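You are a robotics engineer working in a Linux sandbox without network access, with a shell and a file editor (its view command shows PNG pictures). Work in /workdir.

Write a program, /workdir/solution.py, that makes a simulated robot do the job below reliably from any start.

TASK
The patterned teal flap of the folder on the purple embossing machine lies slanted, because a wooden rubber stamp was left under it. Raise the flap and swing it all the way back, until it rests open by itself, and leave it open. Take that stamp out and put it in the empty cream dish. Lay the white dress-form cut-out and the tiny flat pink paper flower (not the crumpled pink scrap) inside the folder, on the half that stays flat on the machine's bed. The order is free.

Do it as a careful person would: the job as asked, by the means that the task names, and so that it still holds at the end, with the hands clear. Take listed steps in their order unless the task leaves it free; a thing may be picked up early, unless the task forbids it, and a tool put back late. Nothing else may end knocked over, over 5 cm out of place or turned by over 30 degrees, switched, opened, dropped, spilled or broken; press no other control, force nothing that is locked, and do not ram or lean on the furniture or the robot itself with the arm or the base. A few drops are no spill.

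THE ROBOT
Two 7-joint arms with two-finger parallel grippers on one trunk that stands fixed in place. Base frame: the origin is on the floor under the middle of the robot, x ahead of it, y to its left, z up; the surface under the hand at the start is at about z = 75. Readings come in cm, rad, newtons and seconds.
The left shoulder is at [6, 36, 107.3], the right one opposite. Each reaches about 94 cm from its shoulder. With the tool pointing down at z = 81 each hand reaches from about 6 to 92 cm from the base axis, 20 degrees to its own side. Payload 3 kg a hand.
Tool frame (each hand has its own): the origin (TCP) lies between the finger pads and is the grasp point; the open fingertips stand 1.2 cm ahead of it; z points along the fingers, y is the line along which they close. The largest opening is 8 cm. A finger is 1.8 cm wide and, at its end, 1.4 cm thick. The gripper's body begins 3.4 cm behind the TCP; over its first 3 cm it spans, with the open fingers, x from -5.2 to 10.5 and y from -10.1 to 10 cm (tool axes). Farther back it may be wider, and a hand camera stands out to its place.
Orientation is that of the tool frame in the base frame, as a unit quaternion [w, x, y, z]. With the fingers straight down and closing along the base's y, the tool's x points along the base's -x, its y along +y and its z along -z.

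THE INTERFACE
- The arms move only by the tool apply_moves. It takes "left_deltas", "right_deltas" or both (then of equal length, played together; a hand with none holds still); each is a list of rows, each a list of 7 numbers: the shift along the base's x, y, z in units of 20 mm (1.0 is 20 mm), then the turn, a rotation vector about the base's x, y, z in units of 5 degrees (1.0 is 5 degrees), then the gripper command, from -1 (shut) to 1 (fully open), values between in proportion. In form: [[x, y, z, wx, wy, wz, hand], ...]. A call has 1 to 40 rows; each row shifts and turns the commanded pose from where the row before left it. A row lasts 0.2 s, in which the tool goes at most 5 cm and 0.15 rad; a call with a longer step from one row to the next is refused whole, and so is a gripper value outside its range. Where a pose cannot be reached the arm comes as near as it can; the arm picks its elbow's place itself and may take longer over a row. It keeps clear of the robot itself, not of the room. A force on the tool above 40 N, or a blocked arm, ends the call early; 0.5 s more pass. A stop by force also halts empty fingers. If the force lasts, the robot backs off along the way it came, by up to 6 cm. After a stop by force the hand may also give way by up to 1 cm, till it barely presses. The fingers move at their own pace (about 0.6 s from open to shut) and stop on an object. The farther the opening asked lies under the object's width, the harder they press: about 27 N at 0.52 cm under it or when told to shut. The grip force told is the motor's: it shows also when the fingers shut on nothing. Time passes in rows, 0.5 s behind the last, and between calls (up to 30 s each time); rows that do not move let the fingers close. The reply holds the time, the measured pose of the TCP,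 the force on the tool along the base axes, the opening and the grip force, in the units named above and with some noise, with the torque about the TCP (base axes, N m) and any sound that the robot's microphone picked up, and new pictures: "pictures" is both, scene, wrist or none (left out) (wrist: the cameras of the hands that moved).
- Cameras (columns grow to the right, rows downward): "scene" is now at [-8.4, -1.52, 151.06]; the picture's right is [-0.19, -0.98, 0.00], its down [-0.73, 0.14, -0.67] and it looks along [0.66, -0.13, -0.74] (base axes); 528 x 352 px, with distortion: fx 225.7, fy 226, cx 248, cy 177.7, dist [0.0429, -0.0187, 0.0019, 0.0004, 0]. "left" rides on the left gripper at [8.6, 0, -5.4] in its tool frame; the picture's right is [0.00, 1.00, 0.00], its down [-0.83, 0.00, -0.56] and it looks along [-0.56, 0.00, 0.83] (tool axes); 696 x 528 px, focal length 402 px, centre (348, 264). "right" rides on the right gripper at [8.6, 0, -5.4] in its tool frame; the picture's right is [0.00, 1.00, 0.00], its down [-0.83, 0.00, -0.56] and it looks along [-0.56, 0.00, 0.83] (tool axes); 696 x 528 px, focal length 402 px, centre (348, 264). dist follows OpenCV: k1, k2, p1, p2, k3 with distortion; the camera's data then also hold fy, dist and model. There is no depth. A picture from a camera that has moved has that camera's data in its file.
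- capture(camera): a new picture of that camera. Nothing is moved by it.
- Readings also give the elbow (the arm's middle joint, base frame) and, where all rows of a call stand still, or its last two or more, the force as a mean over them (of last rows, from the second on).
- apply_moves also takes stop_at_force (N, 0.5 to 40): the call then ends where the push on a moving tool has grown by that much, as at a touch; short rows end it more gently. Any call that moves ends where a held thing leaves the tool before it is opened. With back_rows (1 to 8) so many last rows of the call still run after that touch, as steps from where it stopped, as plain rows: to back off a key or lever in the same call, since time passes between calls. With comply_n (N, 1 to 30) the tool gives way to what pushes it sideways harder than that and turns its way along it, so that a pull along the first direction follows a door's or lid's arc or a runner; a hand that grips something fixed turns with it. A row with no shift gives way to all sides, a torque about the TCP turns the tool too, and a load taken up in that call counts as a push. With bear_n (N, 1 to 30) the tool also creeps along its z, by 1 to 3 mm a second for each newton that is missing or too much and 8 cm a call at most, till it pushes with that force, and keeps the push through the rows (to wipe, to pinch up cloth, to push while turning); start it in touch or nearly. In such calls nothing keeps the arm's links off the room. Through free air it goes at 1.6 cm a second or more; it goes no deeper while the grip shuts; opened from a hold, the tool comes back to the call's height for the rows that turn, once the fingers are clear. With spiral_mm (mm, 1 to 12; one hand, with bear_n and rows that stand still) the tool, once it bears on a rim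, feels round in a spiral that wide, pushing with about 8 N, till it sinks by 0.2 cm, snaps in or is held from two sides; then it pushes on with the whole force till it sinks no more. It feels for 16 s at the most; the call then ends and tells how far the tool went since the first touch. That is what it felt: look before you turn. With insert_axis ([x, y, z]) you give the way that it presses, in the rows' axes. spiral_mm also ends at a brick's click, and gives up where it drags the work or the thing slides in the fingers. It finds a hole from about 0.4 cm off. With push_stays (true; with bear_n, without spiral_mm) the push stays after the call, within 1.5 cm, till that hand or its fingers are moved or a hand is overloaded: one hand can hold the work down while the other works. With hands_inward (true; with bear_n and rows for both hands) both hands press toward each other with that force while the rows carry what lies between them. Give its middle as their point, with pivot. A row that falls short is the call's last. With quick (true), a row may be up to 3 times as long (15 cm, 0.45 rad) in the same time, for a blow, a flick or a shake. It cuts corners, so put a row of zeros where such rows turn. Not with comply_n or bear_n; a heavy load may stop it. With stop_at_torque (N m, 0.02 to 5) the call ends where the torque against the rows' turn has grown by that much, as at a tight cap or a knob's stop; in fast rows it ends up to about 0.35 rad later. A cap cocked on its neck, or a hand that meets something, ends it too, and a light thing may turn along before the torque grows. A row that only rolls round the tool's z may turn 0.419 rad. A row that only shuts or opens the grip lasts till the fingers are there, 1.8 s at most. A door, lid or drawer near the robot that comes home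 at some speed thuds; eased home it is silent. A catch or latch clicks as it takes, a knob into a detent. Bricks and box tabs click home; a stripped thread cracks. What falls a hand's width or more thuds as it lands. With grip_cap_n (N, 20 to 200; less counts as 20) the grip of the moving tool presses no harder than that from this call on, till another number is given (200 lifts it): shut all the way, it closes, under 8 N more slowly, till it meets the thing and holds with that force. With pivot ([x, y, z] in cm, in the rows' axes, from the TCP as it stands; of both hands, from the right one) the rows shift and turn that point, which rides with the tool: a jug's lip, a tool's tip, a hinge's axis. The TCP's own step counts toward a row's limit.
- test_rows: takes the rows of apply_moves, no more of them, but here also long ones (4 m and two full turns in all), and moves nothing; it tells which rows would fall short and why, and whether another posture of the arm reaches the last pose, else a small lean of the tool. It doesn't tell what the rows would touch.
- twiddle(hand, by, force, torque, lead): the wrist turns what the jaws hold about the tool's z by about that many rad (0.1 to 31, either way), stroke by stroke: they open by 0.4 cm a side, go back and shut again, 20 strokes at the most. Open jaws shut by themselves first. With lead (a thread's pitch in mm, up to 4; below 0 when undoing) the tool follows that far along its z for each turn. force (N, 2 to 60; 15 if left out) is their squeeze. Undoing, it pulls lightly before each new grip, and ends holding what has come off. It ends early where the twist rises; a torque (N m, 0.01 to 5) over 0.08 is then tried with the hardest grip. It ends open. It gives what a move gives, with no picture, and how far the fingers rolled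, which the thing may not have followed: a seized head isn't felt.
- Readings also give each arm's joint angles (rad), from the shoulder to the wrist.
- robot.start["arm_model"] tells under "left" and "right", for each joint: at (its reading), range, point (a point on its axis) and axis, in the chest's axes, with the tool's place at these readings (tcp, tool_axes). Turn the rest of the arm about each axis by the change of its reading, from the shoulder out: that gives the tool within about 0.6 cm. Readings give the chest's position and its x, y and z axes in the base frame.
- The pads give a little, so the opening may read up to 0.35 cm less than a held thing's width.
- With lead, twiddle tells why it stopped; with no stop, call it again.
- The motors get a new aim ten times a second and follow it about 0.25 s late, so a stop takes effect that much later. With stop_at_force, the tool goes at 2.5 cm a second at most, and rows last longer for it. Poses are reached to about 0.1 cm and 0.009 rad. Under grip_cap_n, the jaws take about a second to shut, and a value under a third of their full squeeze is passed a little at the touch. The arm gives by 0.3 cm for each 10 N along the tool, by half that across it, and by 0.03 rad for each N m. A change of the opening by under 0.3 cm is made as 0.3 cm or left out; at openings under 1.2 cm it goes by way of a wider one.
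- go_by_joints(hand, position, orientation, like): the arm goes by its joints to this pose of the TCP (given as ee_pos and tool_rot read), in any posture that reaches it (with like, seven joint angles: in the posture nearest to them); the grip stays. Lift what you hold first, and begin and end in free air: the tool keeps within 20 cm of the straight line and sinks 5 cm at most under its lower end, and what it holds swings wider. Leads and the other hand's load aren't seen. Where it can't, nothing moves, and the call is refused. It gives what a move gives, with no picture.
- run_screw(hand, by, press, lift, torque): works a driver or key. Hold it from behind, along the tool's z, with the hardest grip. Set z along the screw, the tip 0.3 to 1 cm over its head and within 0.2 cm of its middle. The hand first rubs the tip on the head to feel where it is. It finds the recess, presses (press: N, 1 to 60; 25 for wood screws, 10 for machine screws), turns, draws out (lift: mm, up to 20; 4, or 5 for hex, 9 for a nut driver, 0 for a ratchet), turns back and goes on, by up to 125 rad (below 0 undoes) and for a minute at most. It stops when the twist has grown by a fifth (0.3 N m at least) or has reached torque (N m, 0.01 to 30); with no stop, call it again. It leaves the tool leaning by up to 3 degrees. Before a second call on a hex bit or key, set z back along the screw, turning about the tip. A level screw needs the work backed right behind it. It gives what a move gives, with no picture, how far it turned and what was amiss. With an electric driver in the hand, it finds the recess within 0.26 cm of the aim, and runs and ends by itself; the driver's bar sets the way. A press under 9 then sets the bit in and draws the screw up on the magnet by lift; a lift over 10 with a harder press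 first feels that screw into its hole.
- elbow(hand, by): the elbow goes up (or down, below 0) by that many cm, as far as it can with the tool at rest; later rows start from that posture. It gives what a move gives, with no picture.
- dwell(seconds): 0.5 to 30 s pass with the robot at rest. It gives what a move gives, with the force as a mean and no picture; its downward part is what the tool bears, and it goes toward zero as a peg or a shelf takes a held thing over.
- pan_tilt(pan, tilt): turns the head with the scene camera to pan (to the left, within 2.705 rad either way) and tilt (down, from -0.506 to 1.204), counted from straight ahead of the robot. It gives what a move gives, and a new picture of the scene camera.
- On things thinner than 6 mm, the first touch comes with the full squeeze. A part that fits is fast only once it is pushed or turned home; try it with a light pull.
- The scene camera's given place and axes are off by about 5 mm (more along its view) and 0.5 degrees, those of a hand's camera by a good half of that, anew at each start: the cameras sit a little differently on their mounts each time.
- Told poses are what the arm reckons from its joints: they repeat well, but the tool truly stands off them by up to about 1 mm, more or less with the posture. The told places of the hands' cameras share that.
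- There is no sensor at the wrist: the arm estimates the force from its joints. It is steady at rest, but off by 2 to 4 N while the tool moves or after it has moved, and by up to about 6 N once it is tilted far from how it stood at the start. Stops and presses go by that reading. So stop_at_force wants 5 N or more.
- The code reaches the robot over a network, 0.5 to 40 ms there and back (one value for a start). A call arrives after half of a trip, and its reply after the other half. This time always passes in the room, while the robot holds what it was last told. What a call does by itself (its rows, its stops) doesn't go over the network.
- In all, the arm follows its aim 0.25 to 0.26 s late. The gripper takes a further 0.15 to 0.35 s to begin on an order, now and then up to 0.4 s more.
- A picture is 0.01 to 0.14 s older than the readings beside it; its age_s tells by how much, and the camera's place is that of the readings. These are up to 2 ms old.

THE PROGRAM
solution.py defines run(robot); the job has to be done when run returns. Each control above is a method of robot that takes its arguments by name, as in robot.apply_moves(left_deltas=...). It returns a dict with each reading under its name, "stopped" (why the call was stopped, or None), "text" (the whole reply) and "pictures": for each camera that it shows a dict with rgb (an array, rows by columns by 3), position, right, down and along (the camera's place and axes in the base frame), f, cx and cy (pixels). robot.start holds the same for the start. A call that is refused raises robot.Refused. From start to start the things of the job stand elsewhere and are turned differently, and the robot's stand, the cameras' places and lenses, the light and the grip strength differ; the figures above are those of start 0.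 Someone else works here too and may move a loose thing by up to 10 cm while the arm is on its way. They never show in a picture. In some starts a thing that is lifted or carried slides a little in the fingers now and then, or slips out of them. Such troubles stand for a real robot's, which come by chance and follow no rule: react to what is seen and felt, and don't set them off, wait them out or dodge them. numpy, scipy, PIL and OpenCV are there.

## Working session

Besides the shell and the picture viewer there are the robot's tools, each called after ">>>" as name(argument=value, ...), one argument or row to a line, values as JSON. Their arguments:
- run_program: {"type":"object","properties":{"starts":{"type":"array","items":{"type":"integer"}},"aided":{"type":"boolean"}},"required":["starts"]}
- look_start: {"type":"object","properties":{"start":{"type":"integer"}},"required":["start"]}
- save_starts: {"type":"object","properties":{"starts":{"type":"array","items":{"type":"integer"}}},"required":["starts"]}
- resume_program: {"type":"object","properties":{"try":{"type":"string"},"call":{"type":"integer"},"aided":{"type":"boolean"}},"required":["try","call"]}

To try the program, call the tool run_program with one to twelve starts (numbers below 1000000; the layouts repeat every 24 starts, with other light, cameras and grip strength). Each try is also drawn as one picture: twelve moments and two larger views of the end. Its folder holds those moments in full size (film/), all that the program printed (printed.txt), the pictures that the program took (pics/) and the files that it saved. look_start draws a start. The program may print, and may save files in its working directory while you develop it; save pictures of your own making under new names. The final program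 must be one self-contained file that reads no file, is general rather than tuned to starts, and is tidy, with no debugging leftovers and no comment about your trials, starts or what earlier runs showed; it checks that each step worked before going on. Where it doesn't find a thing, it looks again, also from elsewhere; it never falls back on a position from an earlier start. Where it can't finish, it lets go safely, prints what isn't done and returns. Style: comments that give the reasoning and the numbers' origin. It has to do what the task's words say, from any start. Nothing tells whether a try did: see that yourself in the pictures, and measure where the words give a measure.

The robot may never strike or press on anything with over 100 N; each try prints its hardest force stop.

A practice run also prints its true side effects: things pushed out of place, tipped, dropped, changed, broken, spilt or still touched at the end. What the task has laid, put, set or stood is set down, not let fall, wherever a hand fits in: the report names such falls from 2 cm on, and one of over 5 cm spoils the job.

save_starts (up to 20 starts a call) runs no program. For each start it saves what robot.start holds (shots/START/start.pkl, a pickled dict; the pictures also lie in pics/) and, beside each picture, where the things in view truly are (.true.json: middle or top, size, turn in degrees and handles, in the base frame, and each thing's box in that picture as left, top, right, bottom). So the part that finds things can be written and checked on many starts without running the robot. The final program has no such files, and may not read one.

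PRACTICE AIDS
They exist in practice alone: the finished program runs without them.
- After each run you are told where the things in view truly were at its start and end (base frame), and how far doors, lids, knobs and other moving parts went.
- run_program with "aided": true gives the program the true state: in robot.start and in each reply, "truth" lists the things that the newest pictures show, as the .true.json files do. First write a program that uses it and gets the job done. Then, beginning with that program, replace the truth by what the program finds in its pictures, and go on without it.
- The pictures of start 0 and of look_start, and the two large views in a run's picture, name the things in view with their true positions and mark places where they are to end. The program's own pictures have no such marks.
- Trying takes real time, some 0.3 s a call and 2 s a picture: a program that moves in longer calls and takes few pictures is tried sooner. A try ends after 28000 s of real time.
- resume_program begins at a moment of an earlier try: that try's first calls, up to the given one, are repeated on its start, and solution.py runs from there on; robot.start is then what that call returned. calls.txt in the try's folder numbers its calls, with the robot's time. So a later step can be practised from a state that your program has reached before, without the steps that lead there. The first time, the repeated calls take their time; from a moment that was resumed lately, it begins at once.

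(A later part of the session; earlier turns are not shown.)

View /workdir/dev/a.png

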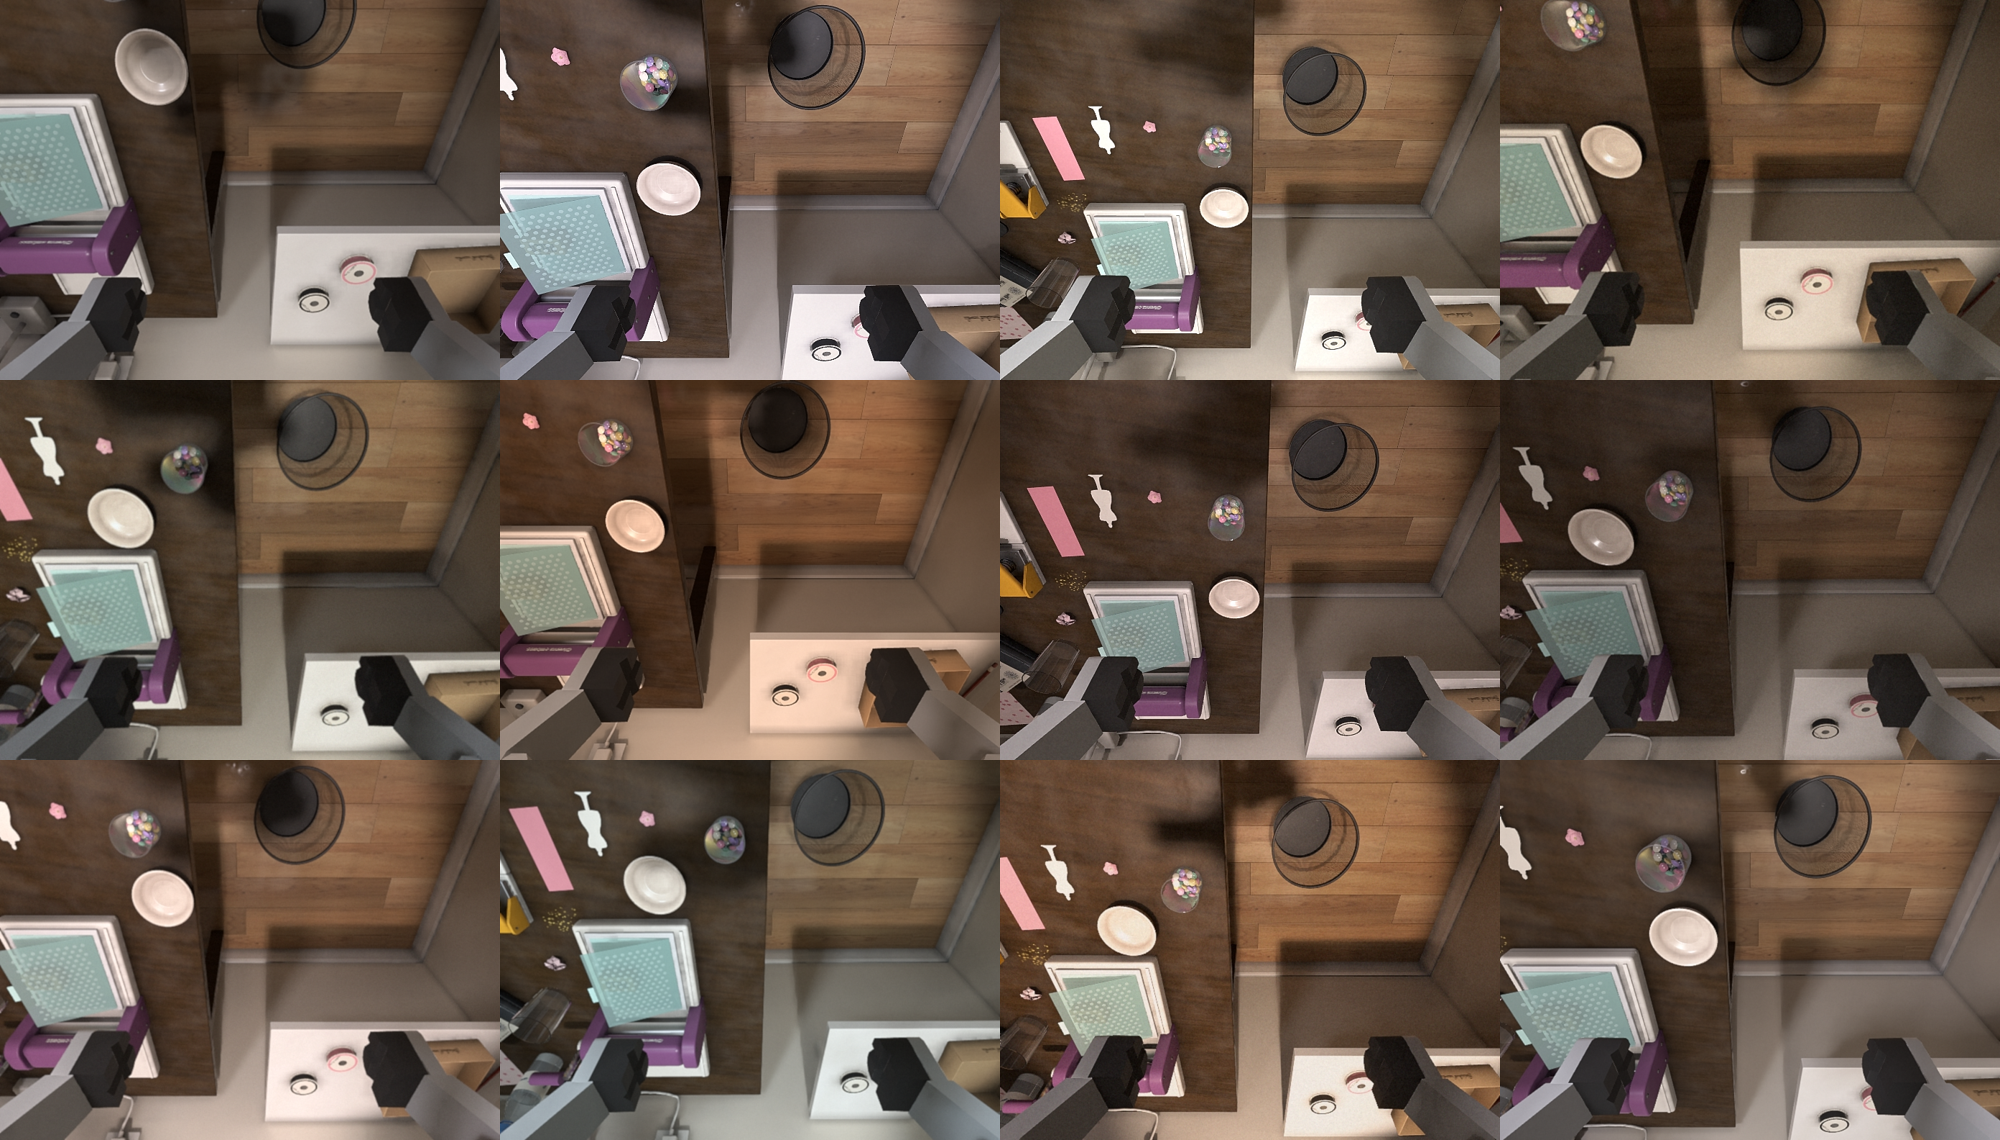

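View /workdir/dev/b.png

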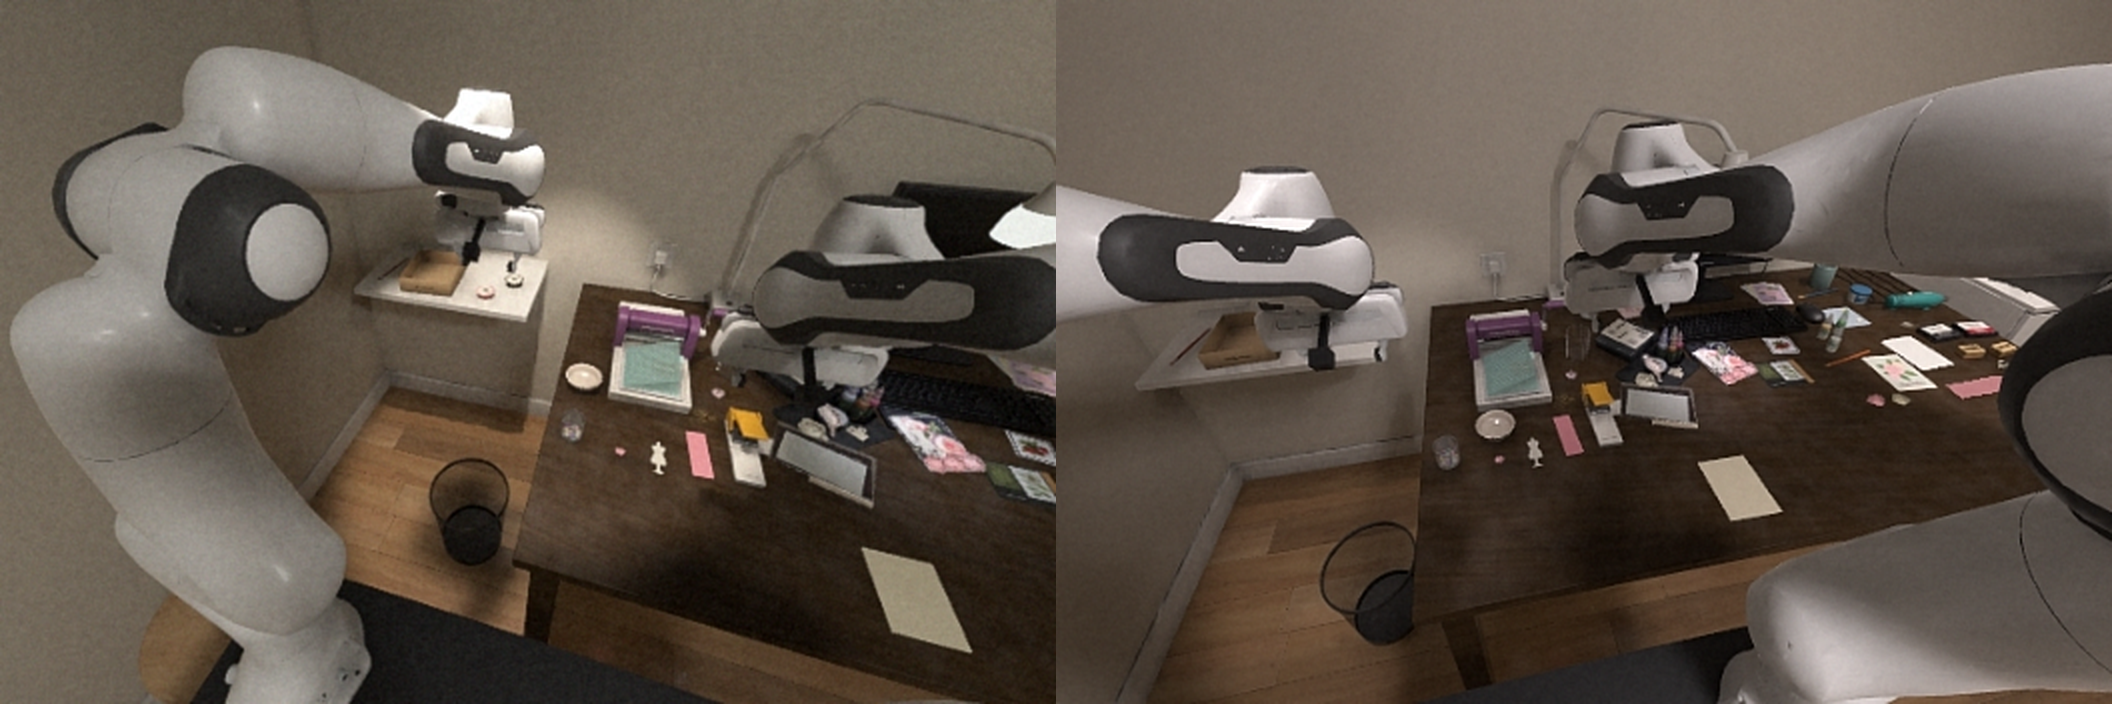

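```bash
cd /workdir; cat > dev/base.py <<'E'
import numpy as np, pickle
from scipy.spatial.transform import Rotation as Rot
DOWN=np.diag([-1.,1.,-1.])
def rot(axis,deg):
    return Rot.from_rotvec(np.radians(deg)*np.array(axis,float)).as_matrix()
X,Y,Z=np.eye(3)
def ori(yaw=0,lean=0,spin=0,side=0):
    return rot(Z,yaw)@rot(X,side)@rot(Y,-lean)@rot(Z,spin)@DOWN
class Bot:
    def __init__(s,robot):
        s.r=robot; s.last=robot.start; s.grip={'left':1.,'right':1.}; s.log=[]
    def pose(s,h):
        q=s.last[h+'_tool_rot']
        return np.array(s.last[h+'_ee_pos'],float),Rot.from_quat([*q[1:],q[0]]).as_matrix()
    def rows(s,h,way,step=3.,turn=.12):
        p,R=s.pose(h); rows=[]
        for w in way:
            q,Q=np.array(w[0],float),w[1]
            if len(w)>2: s.grip[h]=w[2]
            rv=Rot.from_matrix(Q@R.T).as_rotvec()
            n=max(1,int(np.ceil(max(np.linalg.norm(q-p)/step,np.linalg.norm(rv)/turn))))
            rows+=[[*((q-p)/n/2),*(np.degrees(rv)/n/5),s.grip[h]]]*n
            p,R=q,Q
        return [[float(v) for v in r] for r in rows]
    def go(s,h,way,step=3.,turn=.12,pics=None,**kw):
        rows=s.rows(h,way,step,turn)
        for i in range(0,len(rows),40):
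            a=dict(kw)
            if pics and i+40>=len(rows): a['pictures']=pics
            s.last=s.r.apply_moves(**{h+'_deltas':rows[i:i+40]},**a)
            if s.last['stopped']: break
        p,R=s.pose(h)
        print(h,'t',s.last['time'],'at',p,'err',np.round(p-way[-1][0],2),'rot err %.1f'%np.degrees(Rot.from_matrix(R@way[-1][1].T).magnitude()),'F',s.last[h+'_contact_force'],'w',s.last[h+'_grip_width'],s.last['stopped'],'q',s.last[h+'_joint angles'])
        if pics: s.log.append(s.last); pickle.dump(s.log,open('log.pkl','wb'))
        return s.last
E
cat dev/base.py > solution.py; cat >> solution.py <<'E'
def run(robot):
    b=Bot(robot)
    b.go('right',[((62,-8,100),ori())],pics='wrist')
    print(b.last['text'])
    b.go('right',[((72,-8,94),ori())],pics='wrist')
    b.go('right',[((68,-8,88),ori(lean=30))],pics='both')
    b.go('right',[((72,-20,92),ori(yaw=45,lean=15))],pics='wrist')
    b.go('right',[((78,-16,98),ori(yaw=90,lean=0))],pics='wrist')
    b.go('right',[((58,-6,90),ori(lean=-20))],pics='wrist')
    b.go('right',[((56,-6,82),ori(lean=0))],pics='wrist')
    b.go('right',[((56,-6,90),ori(lean=0)),((50,-30,100),ori(lean=0))])
    b.go('left',[((70,8,92),ori(yaw=-40,lean=15))],pics='both')
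    b.go('left',[((66,10,86),ori(yaw=0,lean=25))],pics='wrist')
    b.go('left',[((56,18,95),ori(yaw=-70,lean=40))],pics='wrist')
    b.go('right',[((60,-22,88),ori(yaw=90,lean=20))],pics='wrist')
E
```

```text
(no output)
```

>>> run_program(
  starts=[0],
  aided=true,
)

```text
start 0: the program ran to its end; ended at 29 s after 12 calls; force stops 0; side effects: none; picture: runs/003_start0/film.png
truly, at the start (base frame, cm): embossing folder lid middle [81.1, -7.2, 81.4], turned to 20.5 degrees (shut 0.0, open 150.0); rubber stamp middle [80.9, -10.5, 80.2], turned -90.0 degrees; dish top [71.0, 9.7, 75.7], turned -19.0 degrees; chipboard dress form middle [56.8, -10.0, 75.2], turned -90.0 degrees; embossing folder top [80.9, -7.5, 78.9], turned -90.0 degrees; paper flower middle [56.0, -2.0, 75.3], turned -90.0 degrees; punch lever middle [66.8, -27.5, 80.6], turned to -0.0 degrees (shut 0.0, open 20.0); bead tub middle [58.0, 9.0, 77.8], turned -90.0 degrees; circle punch middle [63.5, -29.5, 77.5], turned -90.0 degrees; card strip middle [60.5, -18.5, 75.0], turned -86.0 degrees; bead dish middle [71.0, 9.7, 76.6], turned -19.0 degrees; card kit pack middle [66.2, -42.9, 75.6], turned -110.0 degrees; paper pad middle [61.4, -45.4, 75.2], turned -110.0 degrees
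truly, at the end (base frame, cm): embossing folder lid middle [81.1, -7.2, 81.4], turned to 20.5 degrees (shut 0.0, open 150.0); rubber stamp middle [80.9, -10.5, 80.2], turned -90.0 degrees; dish top [71.0, 9.7, 75.7], turned -19.0 degrees; chipboard dress form middle [56.8, -10.0, 75.2], turned -90.0 degrees; embossing folder top [80.9, -7.5, 78.9], turned -90.0 degrees; paper flower middle [56.0, -2.0, 75.3], turned -90.0 degrees; punch lever middle [66.8, -27.5, 80.6], turned to -0.0 degrees (shut 0.0, open 20.0); punch ram middle [66.5, -27.5, 78.6], slid to -0.0 (shut 0.0, open 1.6); card strip middle [60.5, -18.5, 75.0], turned -86.0 degrees; circle punch middle [63.5, -29.5, 77.5], turned -90.0 degrees; bead tub middle [58.0, 9.0, 77.8], turned -90.0 degrees; crumpled paper scrap middle [80.4, -23.8, 76.0]; card kit pack middle [66.2, -42.9, 75.6], turned -110.0 degrees; bead dish middle [71.0, 9.7, 76.6], turned -19.0 degrees; paper pad middle [61.4, -45.4, 75.2], turned -110.0 degrees; cream rosette middle [73.6, -42.7, 76.7]
truly, parts that move: embossing folder lid turns from 0 (shut) to 150 (open) degrees: 20.5 at the start, 20.5 to 20.5 on the way, 20.5 at the end; punch lever turns from 0 (shut) to 20 (open) degrees: -0 at the start, -0 to -0 on the way, -0 at the end; embosser bed slides from 0 (shut) to 228 (open) mm: -0 at the start, -0 to -0 on the way, -0 at the end; punch ram slides from 0 (shut) to 16 (open) mm: -0 at the start, -0 to -0 on the way, -0 at the end; embosser crank turns from 0 (shut) to 360 (open) degrees: -0 at the start, -0 to -0 on the way, -0 at the end; embosser roller turns from 0 (shut) to 360 (open) degrees: -0 at the start, -0 to -0 on the way, -0 at the end
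me: 2.9
left_ee_pos: [53.45, 21.57, 111.84]
left_tool_rot: [0.0, 0.002, 1.0, 0.0]
left_contact_force: [0.4, 0.7, -1.1]
left_moment: [0.07, 0.04, 0.03]
left_grip_width: 8.0
left_grasp_force: 0.1
left_joint angles: [0.178, -0.188, 0.11, 2.157, 0.023, 1.171, 0.274]
left_elbow: [7.9, 34.71, 139.9]
right_ee_pos: [61.97, -8.0, 99.97]
right_tool_rot: [0.0, 0.0, 1.0, 0.0]
right_contact_force: [-0.4, -0.6, 0.1]
right_moment: [0.13, -0.15, 0.07]
right_grip_width: 8.0
right_grasp_force: 0.1
right_joint angles: [0.237, 0.309, 0.246, 1.855, -0.089, 0.988, 0.522]
right_elbow: [22.3, -30.0, 135.0]
right joints allow a turn about the tool's z of: [1.571, -4.712]
chest position: [0.01, -0.0, 107.3]
chest axes: [[1.0, 0.0, 0.0], [0.0, 1.0, 0.0], [0.0, 0.0, 1.0]]
head pan, tilt: [-0.188, 0.833]
right t 4.5 at [71.92 -8.03 94.03] err [-0.08 -0.03  0.03] rot err 0.1 F [0.7, 0.2, -0.9] w 8.0 None q [0.248, 0.66, 0.197, 1.461, -0.14, 1.037, 0.476]
right t 6.0 at [68.08 -8.09 88.09] err [ 0.08 -0.09  0.09] rot err 0.3 F [-3.1, -0.7, 0.8] w 8.0 None q [0.586, 0.541, -0.211, 1.995, -0.653, 0.166, 1.052]
right t 8.8 at [ 72.05 -19.82  91.87] err [ 0.05  0.18 -0.13] rot err 0.4 F [0.8, -0.4, 0.9] w 8.0 None q [-0.316, 0.567, 0.579, 1.868, -0.276, 0.586, -0.414]
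right t 10.7 at [ 77.95 -15.95  98.09] err [-0.05  0.05  0.09] rot err 0.3 F [0.1, -1.9, -1.3] w 8.0 None q [-0.124, 0.824, 0.616, 1.201, -0.459, 1.255, -1.094]
right t 14.2 at [57.99 -5.98 89.96] err [-0.01  0.02 -0.04] rot err 0.5 F [-1.3, -3.7, 1.8] w 8.0 None q [0.07, 0.581, 0.475, 1.738, -0.098, 1.183, 0.569]
right t 15.4 at [56.03 -5.99 81.98] err [ 0.03  0.01 -0.02] rot err 0.3 F [-1.9, 0.2, 0.3] w 8.0 None q [0.15, 0.541, 0.379, 2.077, -0.346, 0.585, 0.771]
right t 18.4 at [ 49.9  -30.05  99.9 ] err [-0.1  -0.05 -0.1 ] rot err 0.2 F [0.2, 0.7, 1.0] w 8.0 None q [-0.159, -0.223, 0.293, 2.51, 0.084, 0.85, 0.07]
left t 20.9 at [69.98  7.92 92.05] err [-0.02 -0.08  0.05] rot err 0.3 F [0.9, 0.8, -0.6] w 8.0 None q [0.22, 0.529, 0.201, 1.819, -0.038, 0.555, -0.281]
left t 22.7 at [66.   10.12 86.07] err [0.   0.12 0.07] rot err 0.2 F [0.3, -1.8, -2.6] w 8.0 None q [0.73, 0.541, -0.328, 2.093, -0.185, 0.141, 0.658]
left t 25.5 at [55.91 17.96 94.88] err [-0.09 -0.04 -0.12] rot err 0.2 F [2.8, 0.5, -2.1] w 8.0 None q [-1.274, 0.846, 1.393, 2.491, -0.674, 0.264, -0.661]
right t 29.0 at [ 60.02 -22.03  87.91] err [ 0.02 -0.03 -0.09] rot err 0.3 F [-1.0, -1.7, 0.1] w 8.0 None q [-0.195, 0.335, 0.394, 2.227, 0.412, 0.581, -1.74]
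```

```bash
cd /workdir; ls runs/003_start0 runs/003_start0/pics runs/003_start0/film; cat runs/003_start0/calls.txt | cut -c1-200; cat > dev/mont.py <<'E'
import sys
from PIL import Image
def mont(files,out,cols=3,scale=1.):
    ims=[Image.open(f).convert('RGB') for f in files]
    w=int(max(i.width for i in ims)*scale);h=int(max(i.height for i in ims)*scale)
    W=Image.new('RGB',(w*min(cols,len(ims)),h*((len(ims)+cols-1)//cols)))
    for k,i in enumerate(ims): W.paste(i.resize((int(i.width*scale),int(i.height*scale)),Image.LANCZOS),(w*(k%cols),h*(k//cols)))
    W.save(out)
if __name__=='__main__':
    mont(sys.argv[3:],'/workdir/dev/a.png',int(sys.argv[1]),float(sys.argv[2]))
E
python3 dev/mont.py 3 1 $(ls runs/003_start0/pics/*_right.png | grep -v 000_ | head -6)
```

```text
runs/003_start0:
calls.txt
film
film.png
log.pkl
pics
printed.txt
solution.py

runs/003_start0/film:
00_0s.png
01_0s.png
02_6s.png
03_6s.png
04_14s.png
05_14s.png
06_21s.png
07_21s.png
08_29s.png
09_29s.png
10_29s.png
11_29s.png

runs/003_start0/pics:
000_left.json
000_left.png
000_right.json
000_right.png
000_scene.json
000_scene.png
001_right.json
001_right.png
002_right.json
002_right.png
003_right.json
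003_right.png
003_scene.json
003_scene.png
004_right.json
004_right.png
005_right.json
005_right.png
006_right.json
006_right.png
008_right.json
008_right.png
010_left.json
010_left.png
010_scene.json
010_scene.png
011_left.json
011_left.png
012_left.json
012_left.png
013_right.json
013_right.png
1 2.9 s apply_moves
2 4.5 s apply_moves
3 6.0 s apply_moves
4 8.8 s apply_moves
5 10.7 s apply_moves
6 14.2 s apply_moves
7 15.4 s apply_moves
8 18.4 s apply_moves
9 20.9 s apply_moves
10 22.7 s apply_moves
11 25.5 s apply_moves
12 29.0 s apply_moves
```

View /workdir/dev/a.png

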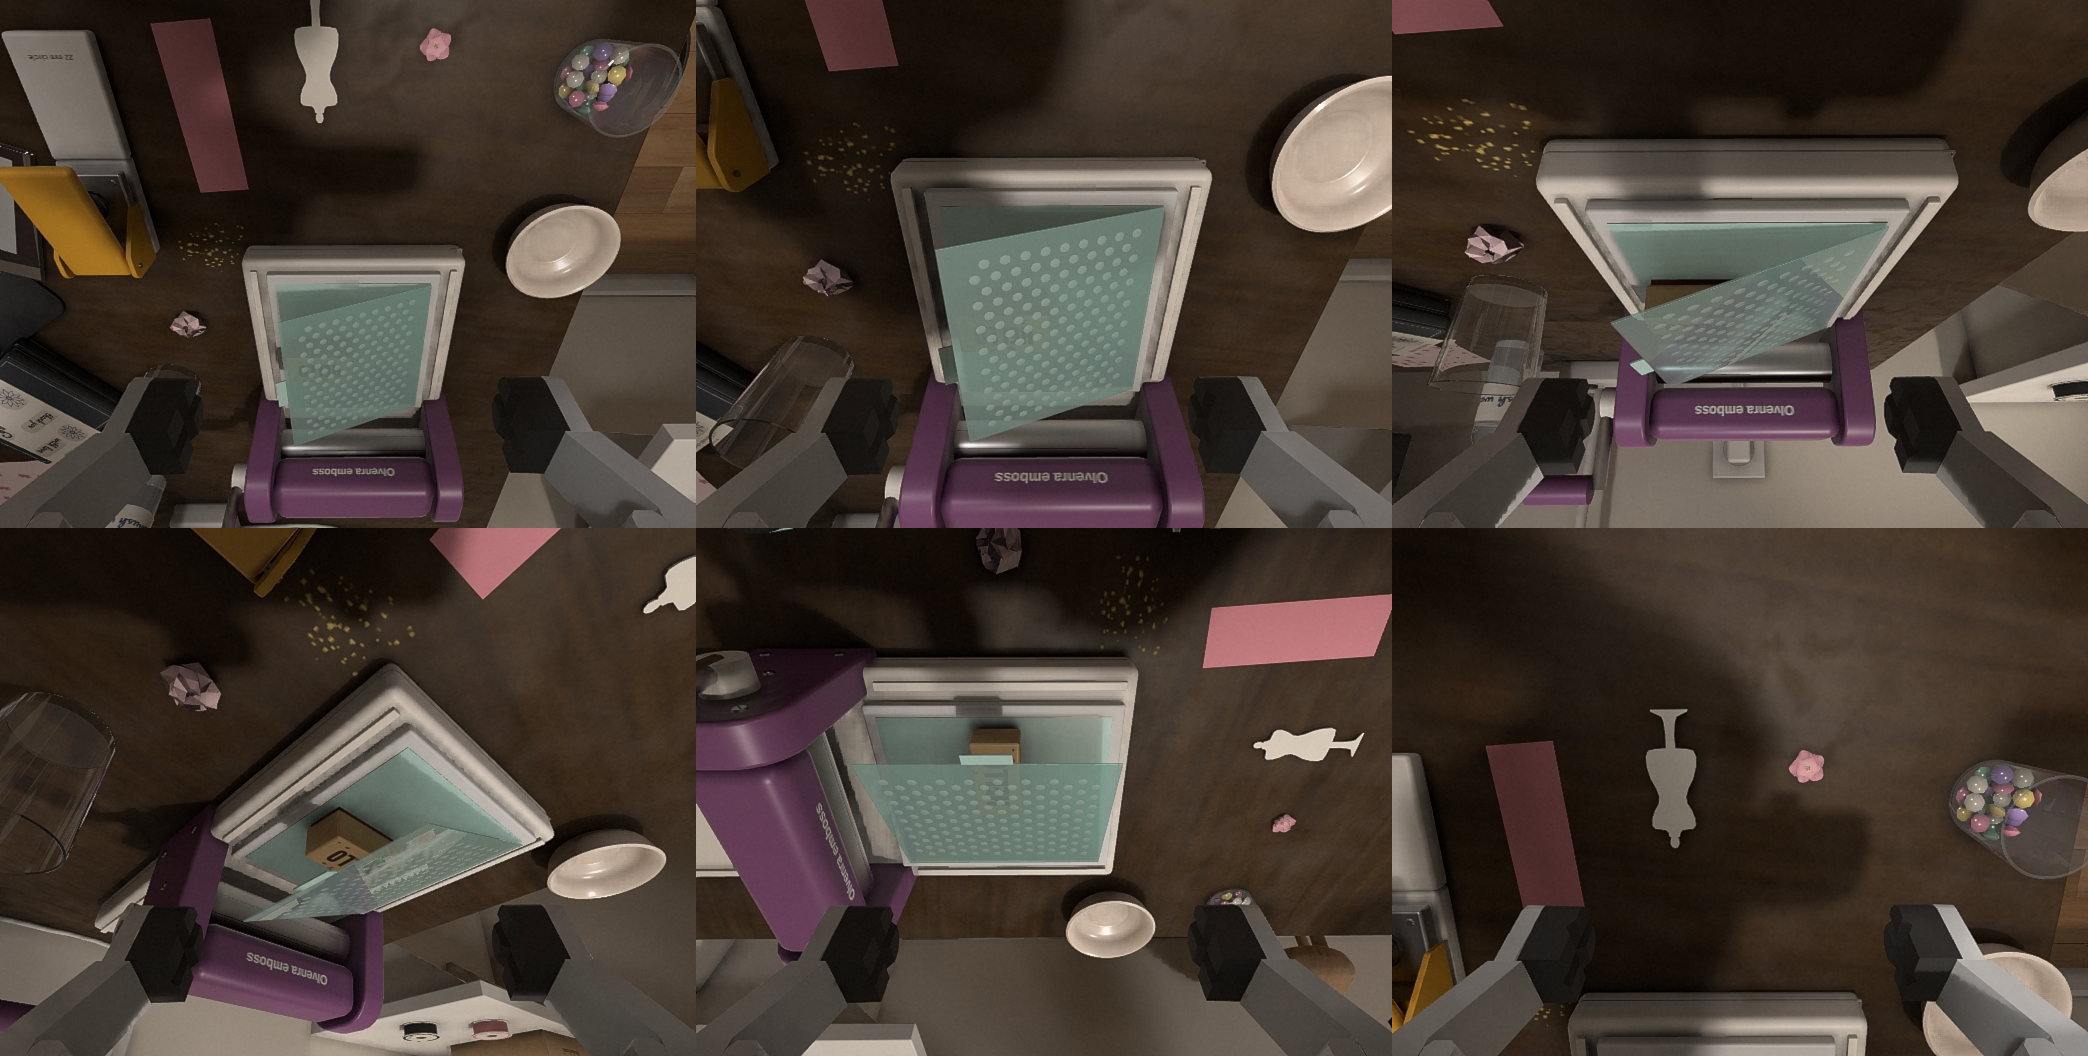

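View /workdir/runs/003_start0/film.png

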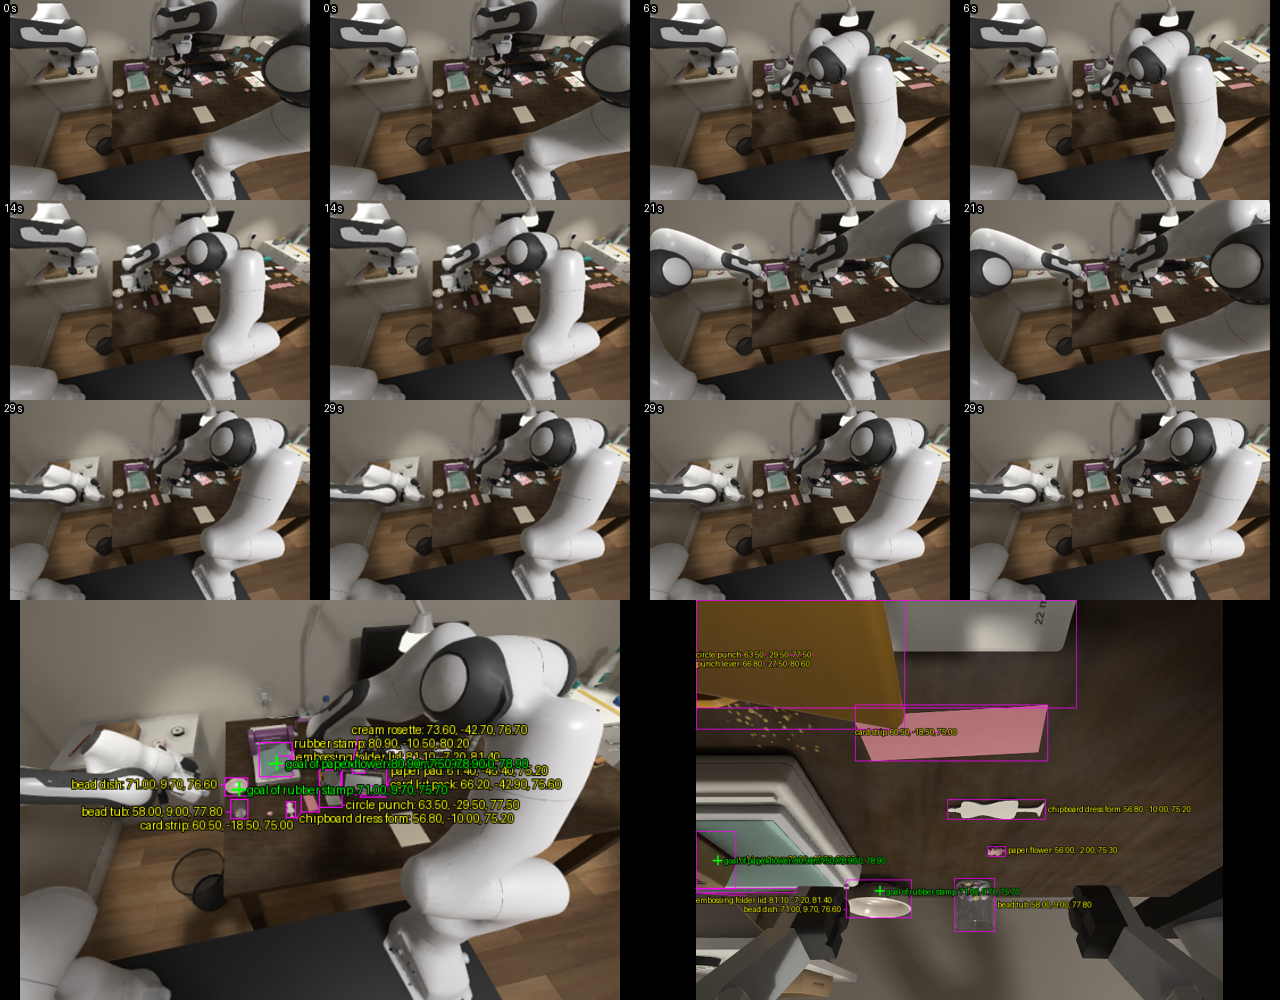

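```bash
cd /workdir; python3 dev/mont.py 3 1 runs/003_start0/pics/{008_right,010_left,011_left,012_left,013_right}.png runs/003_start0/pics/010_scene.png; ls -la runs/003_start0/log.pkl; python3 -c "
from PIL import Image
print(Image.open('runs/003_start0/film/05_14s.png').size)"
```

```text
-rw-r--r-- 1 agent agent 13296768 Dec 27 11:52 runs/003_start0/log.pkl
(640, 400)
```

View /workdir/dev/a.png

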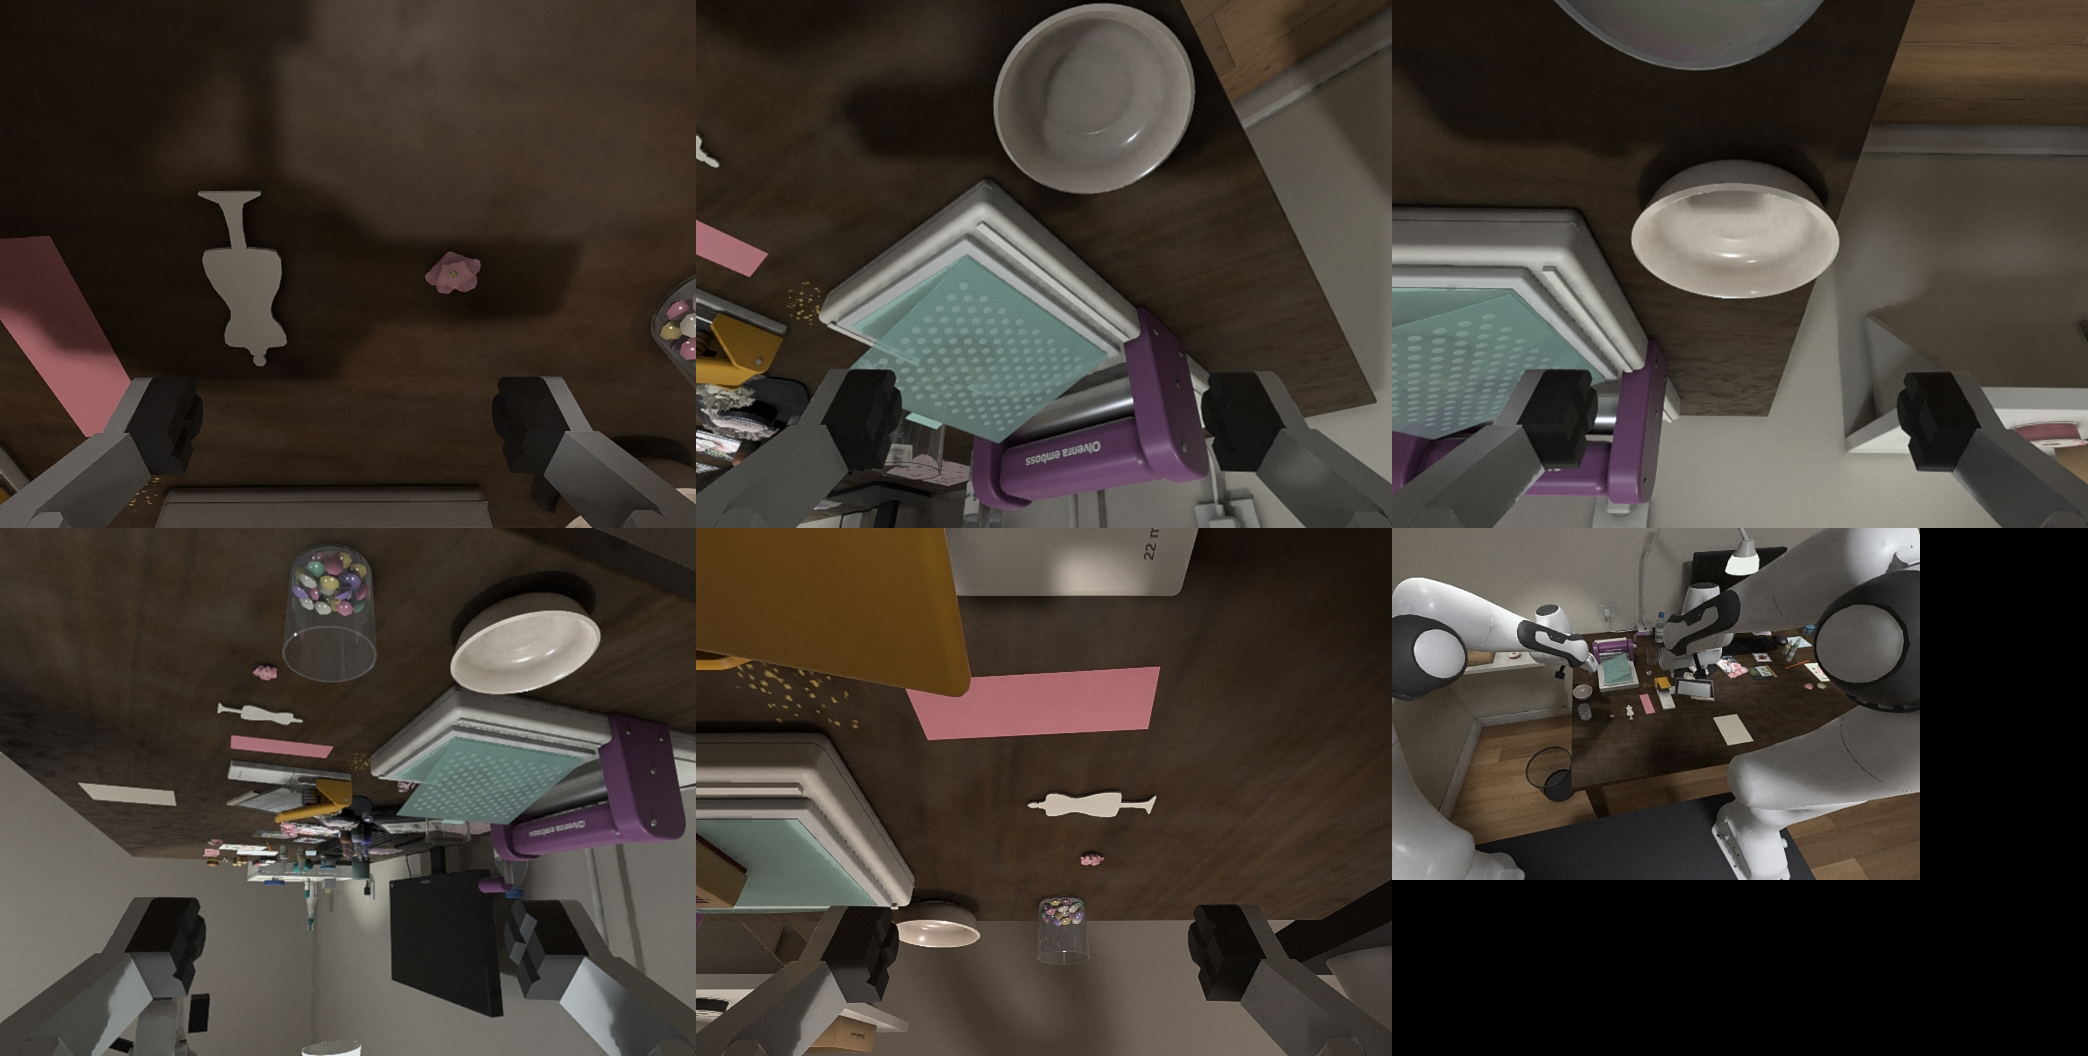

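```bash
cd /workdir; cat > dev/geo.py <<'E'
import json,numpy as np
from PIL import Image
def load(f):
    c=json.load(open(f+'.json')); c={k:(np.array(v) if isinstance(v,list) else v) for k,v in c.items()}
    c['rgb']=np.array(Image.open(f+'.png').convert('RGB')); return c
def ray(c,u,v):
    d=c['along']+c['right']*(u-c['cx'])/c['f']+c['down']*(v-c['cy'])/c['f']; return d/np.linalg.norm(d)
def proj(c,P):
    d=np.asarray(P,float)-c['position']; z=d@c['along']
    return np.stack([c['cx']+c['f']*(d@c['right'])/z,c['cy']+c['f']*(d@c['down'])/z],-1)
def tri(obs):
    A=np.zeros((3,3));b=np.zeros(3)
    for c,u,v in obs:
        d=ray(c,u,v);M=np.eye(3)-np.outer(d,d);A+=M;b+=M@c['position']
    P=np.linalg.solve(A,b)
    return P.round(2),[float(np.linalg.norm(proj(c,P)-(u,v)).round(1)) for c,u,v in obs]
def onz(c,u,v,z):
    d=ray(c,u,v); return (c['position']+d*(z-c['position'][2])/d[2]).round(2)
E
cd dev; python3 - <<'E'
from geo import *
D='/workdir/runs/003_start0/pics/'
c={i:load(D+f'00{i}_right') for i in [1,2,3,4,5,6,8]}
c[10]=load(D+'010_left');c[11]=load(D+'011_left');c[12]=load(D+'012_left');c[13]=load(D+'013_right')
def T(n,*o): print(n,*tri([(c[i],u,v) for i,u,v in o]))
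T('hinge near',(1,431,284),(2,467,207),(3,496,223),(5,405,334),(10,271,255))
T('free near',(1,279,322),(2,239,250),(3,219,322),(5,426,236))
T('free far',(1,294,445),(2,273,441),(5,157,236),(4,245,392),(10,304,443))
T('hinge far',(1,420,402),(2,446,392),(5,209,334),(10,412,354))
T('base near right',(1,276,284),(2,243,206),(3,214,223),(4,408,219),(5,415,188))
T('tab near',(3,238,366),(5,318,228),(10,207,417))
T('tab far',(3,252,375),(5,264,227),(10,240,429))
T('purple right front bottom',(2,229,383),(4,214,279),(5,178,122))
T('purple left front bottom',(2,473,382),(10,444,308),(11,258,340),(12,612,186))
T('purple left top',(10,490,480),(11,245,500),(12,665,310))
T('purple O of Olvenra',(1,391,472),(2,407,478),(3,397,410),(10,400,447),(4,322,451))
T('platform near right',(2,200,168),(3,150,175),(4,392,150),(5,438,136))
T('platform near left',(2,513,170),(3,563,172),(10,288,195))
print('glass bottom',onz(c[4],65,215,75),onz(c[3],112,300,75))
T('glass top',(4,10,315),(3,85,372),(2,50,445))
T('tub top',(1,638,95),(12,329,126),(13,367,426))
for u,v in [(199,192),(261,192),(203,252),(280,252),(228,310),(273,310),(224,343),(287,343),(259,365),(226,200),(243,200)]: print('form',onz(c[8],u,v,75.3))
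T('punch lever tip',(13,273,165),(1,70,170))
E
```

```text
hinge near [73.24 -1.18 78.87] [0.5, 2.9, 5.5, 4.1, 4.3]
free near [ 73.28 -13.06  83.44] [0.7, 1.0, 2.9, 2.8]
free far [ 88.74 -13.05  83.47] [0.7, 2.4, 1.7, 0.6, 2.1]
hinge far [89.05 -0.68 78.82] [3.4, 4.5, 4.8, 4.8]
base near right [ 73.34 -13.95  78.75] [0.4, 1.4, 2.6, 1.1, 2.4]
tab near [ 79.37 -13.8   83.88] [1.5, 2.7, 2.2]
tab far [ 82.44 -13.78  83.86] [0.2, 0.7, 0.5]
purple right front bottom [ 88.65 -17.59  77.21] [12.4, 12.6, 1.2]
purple left front bottom [90.06  2.19 75.39] [18.2, 4.3, 7.2, 5.5]
purple left top [95.05  1.12 87.17] [5.1, 4.5, 1.1]
purple O of Olvenra [90.68 -4.1  85.  ] [1.1, 3.1, 1.9, 2.2, 0.9]
platform near right [ 71.9  -16.7   76.94] [3.6, 6.0, 3.6, 0.8]
platform near left [71.97  1.64 76.76] [1.1, 7.1, 4.0]
glass bottom [ 91.01 -27.33  75.  ] [ 93.2  -30.01  75.  ]
glass top [ 87.99 -27.21  83.55] [13.1, 13.6, 13.1]
tub top [58.17  8.97 80.04] [3.9, 1.4, 1.5]
form [ 52.65 -10.73  75.3 ]
form [52.65 -8.75 75.3 ]
form [ 54.92 -11.06  75.3 ]
form [54.92 -8.36 75.3 ]
form [ 57.58 -10.63  75.3 ]
form [57.59 -8.88 75.3 ]
form [ 59.36 -11.09  75.3 ]
form [59.37 -8.49 75.3 ]
form [60.68 -9.81 75.3 ]
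form [52.93 -9.91 75.3 ]
form [52.93 -9.36 75.3 ]
punch lever tip [ 62.12 -24.94  81.73] [8.1, 3.7]
```

```bash
cd /workdir; cat dev/base.py > solution.py; cat >> solution.py <<'E'
def T(r,n):
    for t in r.get('truth',[]):
        if t['name']==n: return t
def run(robot):
    b=Bot(robot)
    H=np.array([81.1,-0.9,79.0])
    def lid(): 
        t=T(b.last,'embossing folder lid'); print('   LID',t and t['now'], b.last['text'].split('head pan')[-1][20:])
    def arc(th,rad=12.,x=-4.): 
        t=np.radians(th); return H+np.array([x,-rad*np.cos(t),rad*np.sin(t)])
    def O(th): return ori(side=min(45,max(90-th,-10)),lean=10)
    # gripper shape
    b.go('right',[((55,-5,105),ori())])
    b.go('left',[((55,22,100),ori(yaw=-90,lean=56))],pics='wrist')
    b.go('right',[((55,-5,105),ori(yaw=90))])
    b.go('left',[((55,22,100),ori(yaw=-90,lean=56))],pics='wrist')
    b.go('right',[((55,-5,105),ori(yaw=-45))])
    b.go('left',[((55,22,100),ori(yaw=-90,lean=56))],pics='wrist')
    b.go('left',[((50,32,105),ori())])
    g=0.
    b.go('right',[(arc(20.5,17)+[0,0,6],O(20),g),(arc(20.5,17),O(20),g)],pics='wrist')
    b.go('right',[(arc(20.5,12.5),O(20),g)],step=1,pics='both'); lid()
    b.go('right',[(arc(th,12.5),O(th),g) for th in range(25,71,5)],step=1,pics='both'); lid()
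    b.go('right',[(arc(th,12.5),O(th),g) for th in range(65,54,-5)],step=1,pics='both'); lid()
    b.go('right',[(arc(th,12.5),O(th),g) for th in range(60,101,5)],step=1,pics='both'); lid()
    b.go('right',[(arc(th,12.5),O(th),g) for th in range(105,111,5)],step=1,pics='both'); lid()
    b.go('right',[(arc(110,17),O(110),g)],step=1,pics='both'); lid()
    b.go('right',[((65,-8,100),ori(),1)],pics='both'); lid()
E
```

```text
(no output)
```

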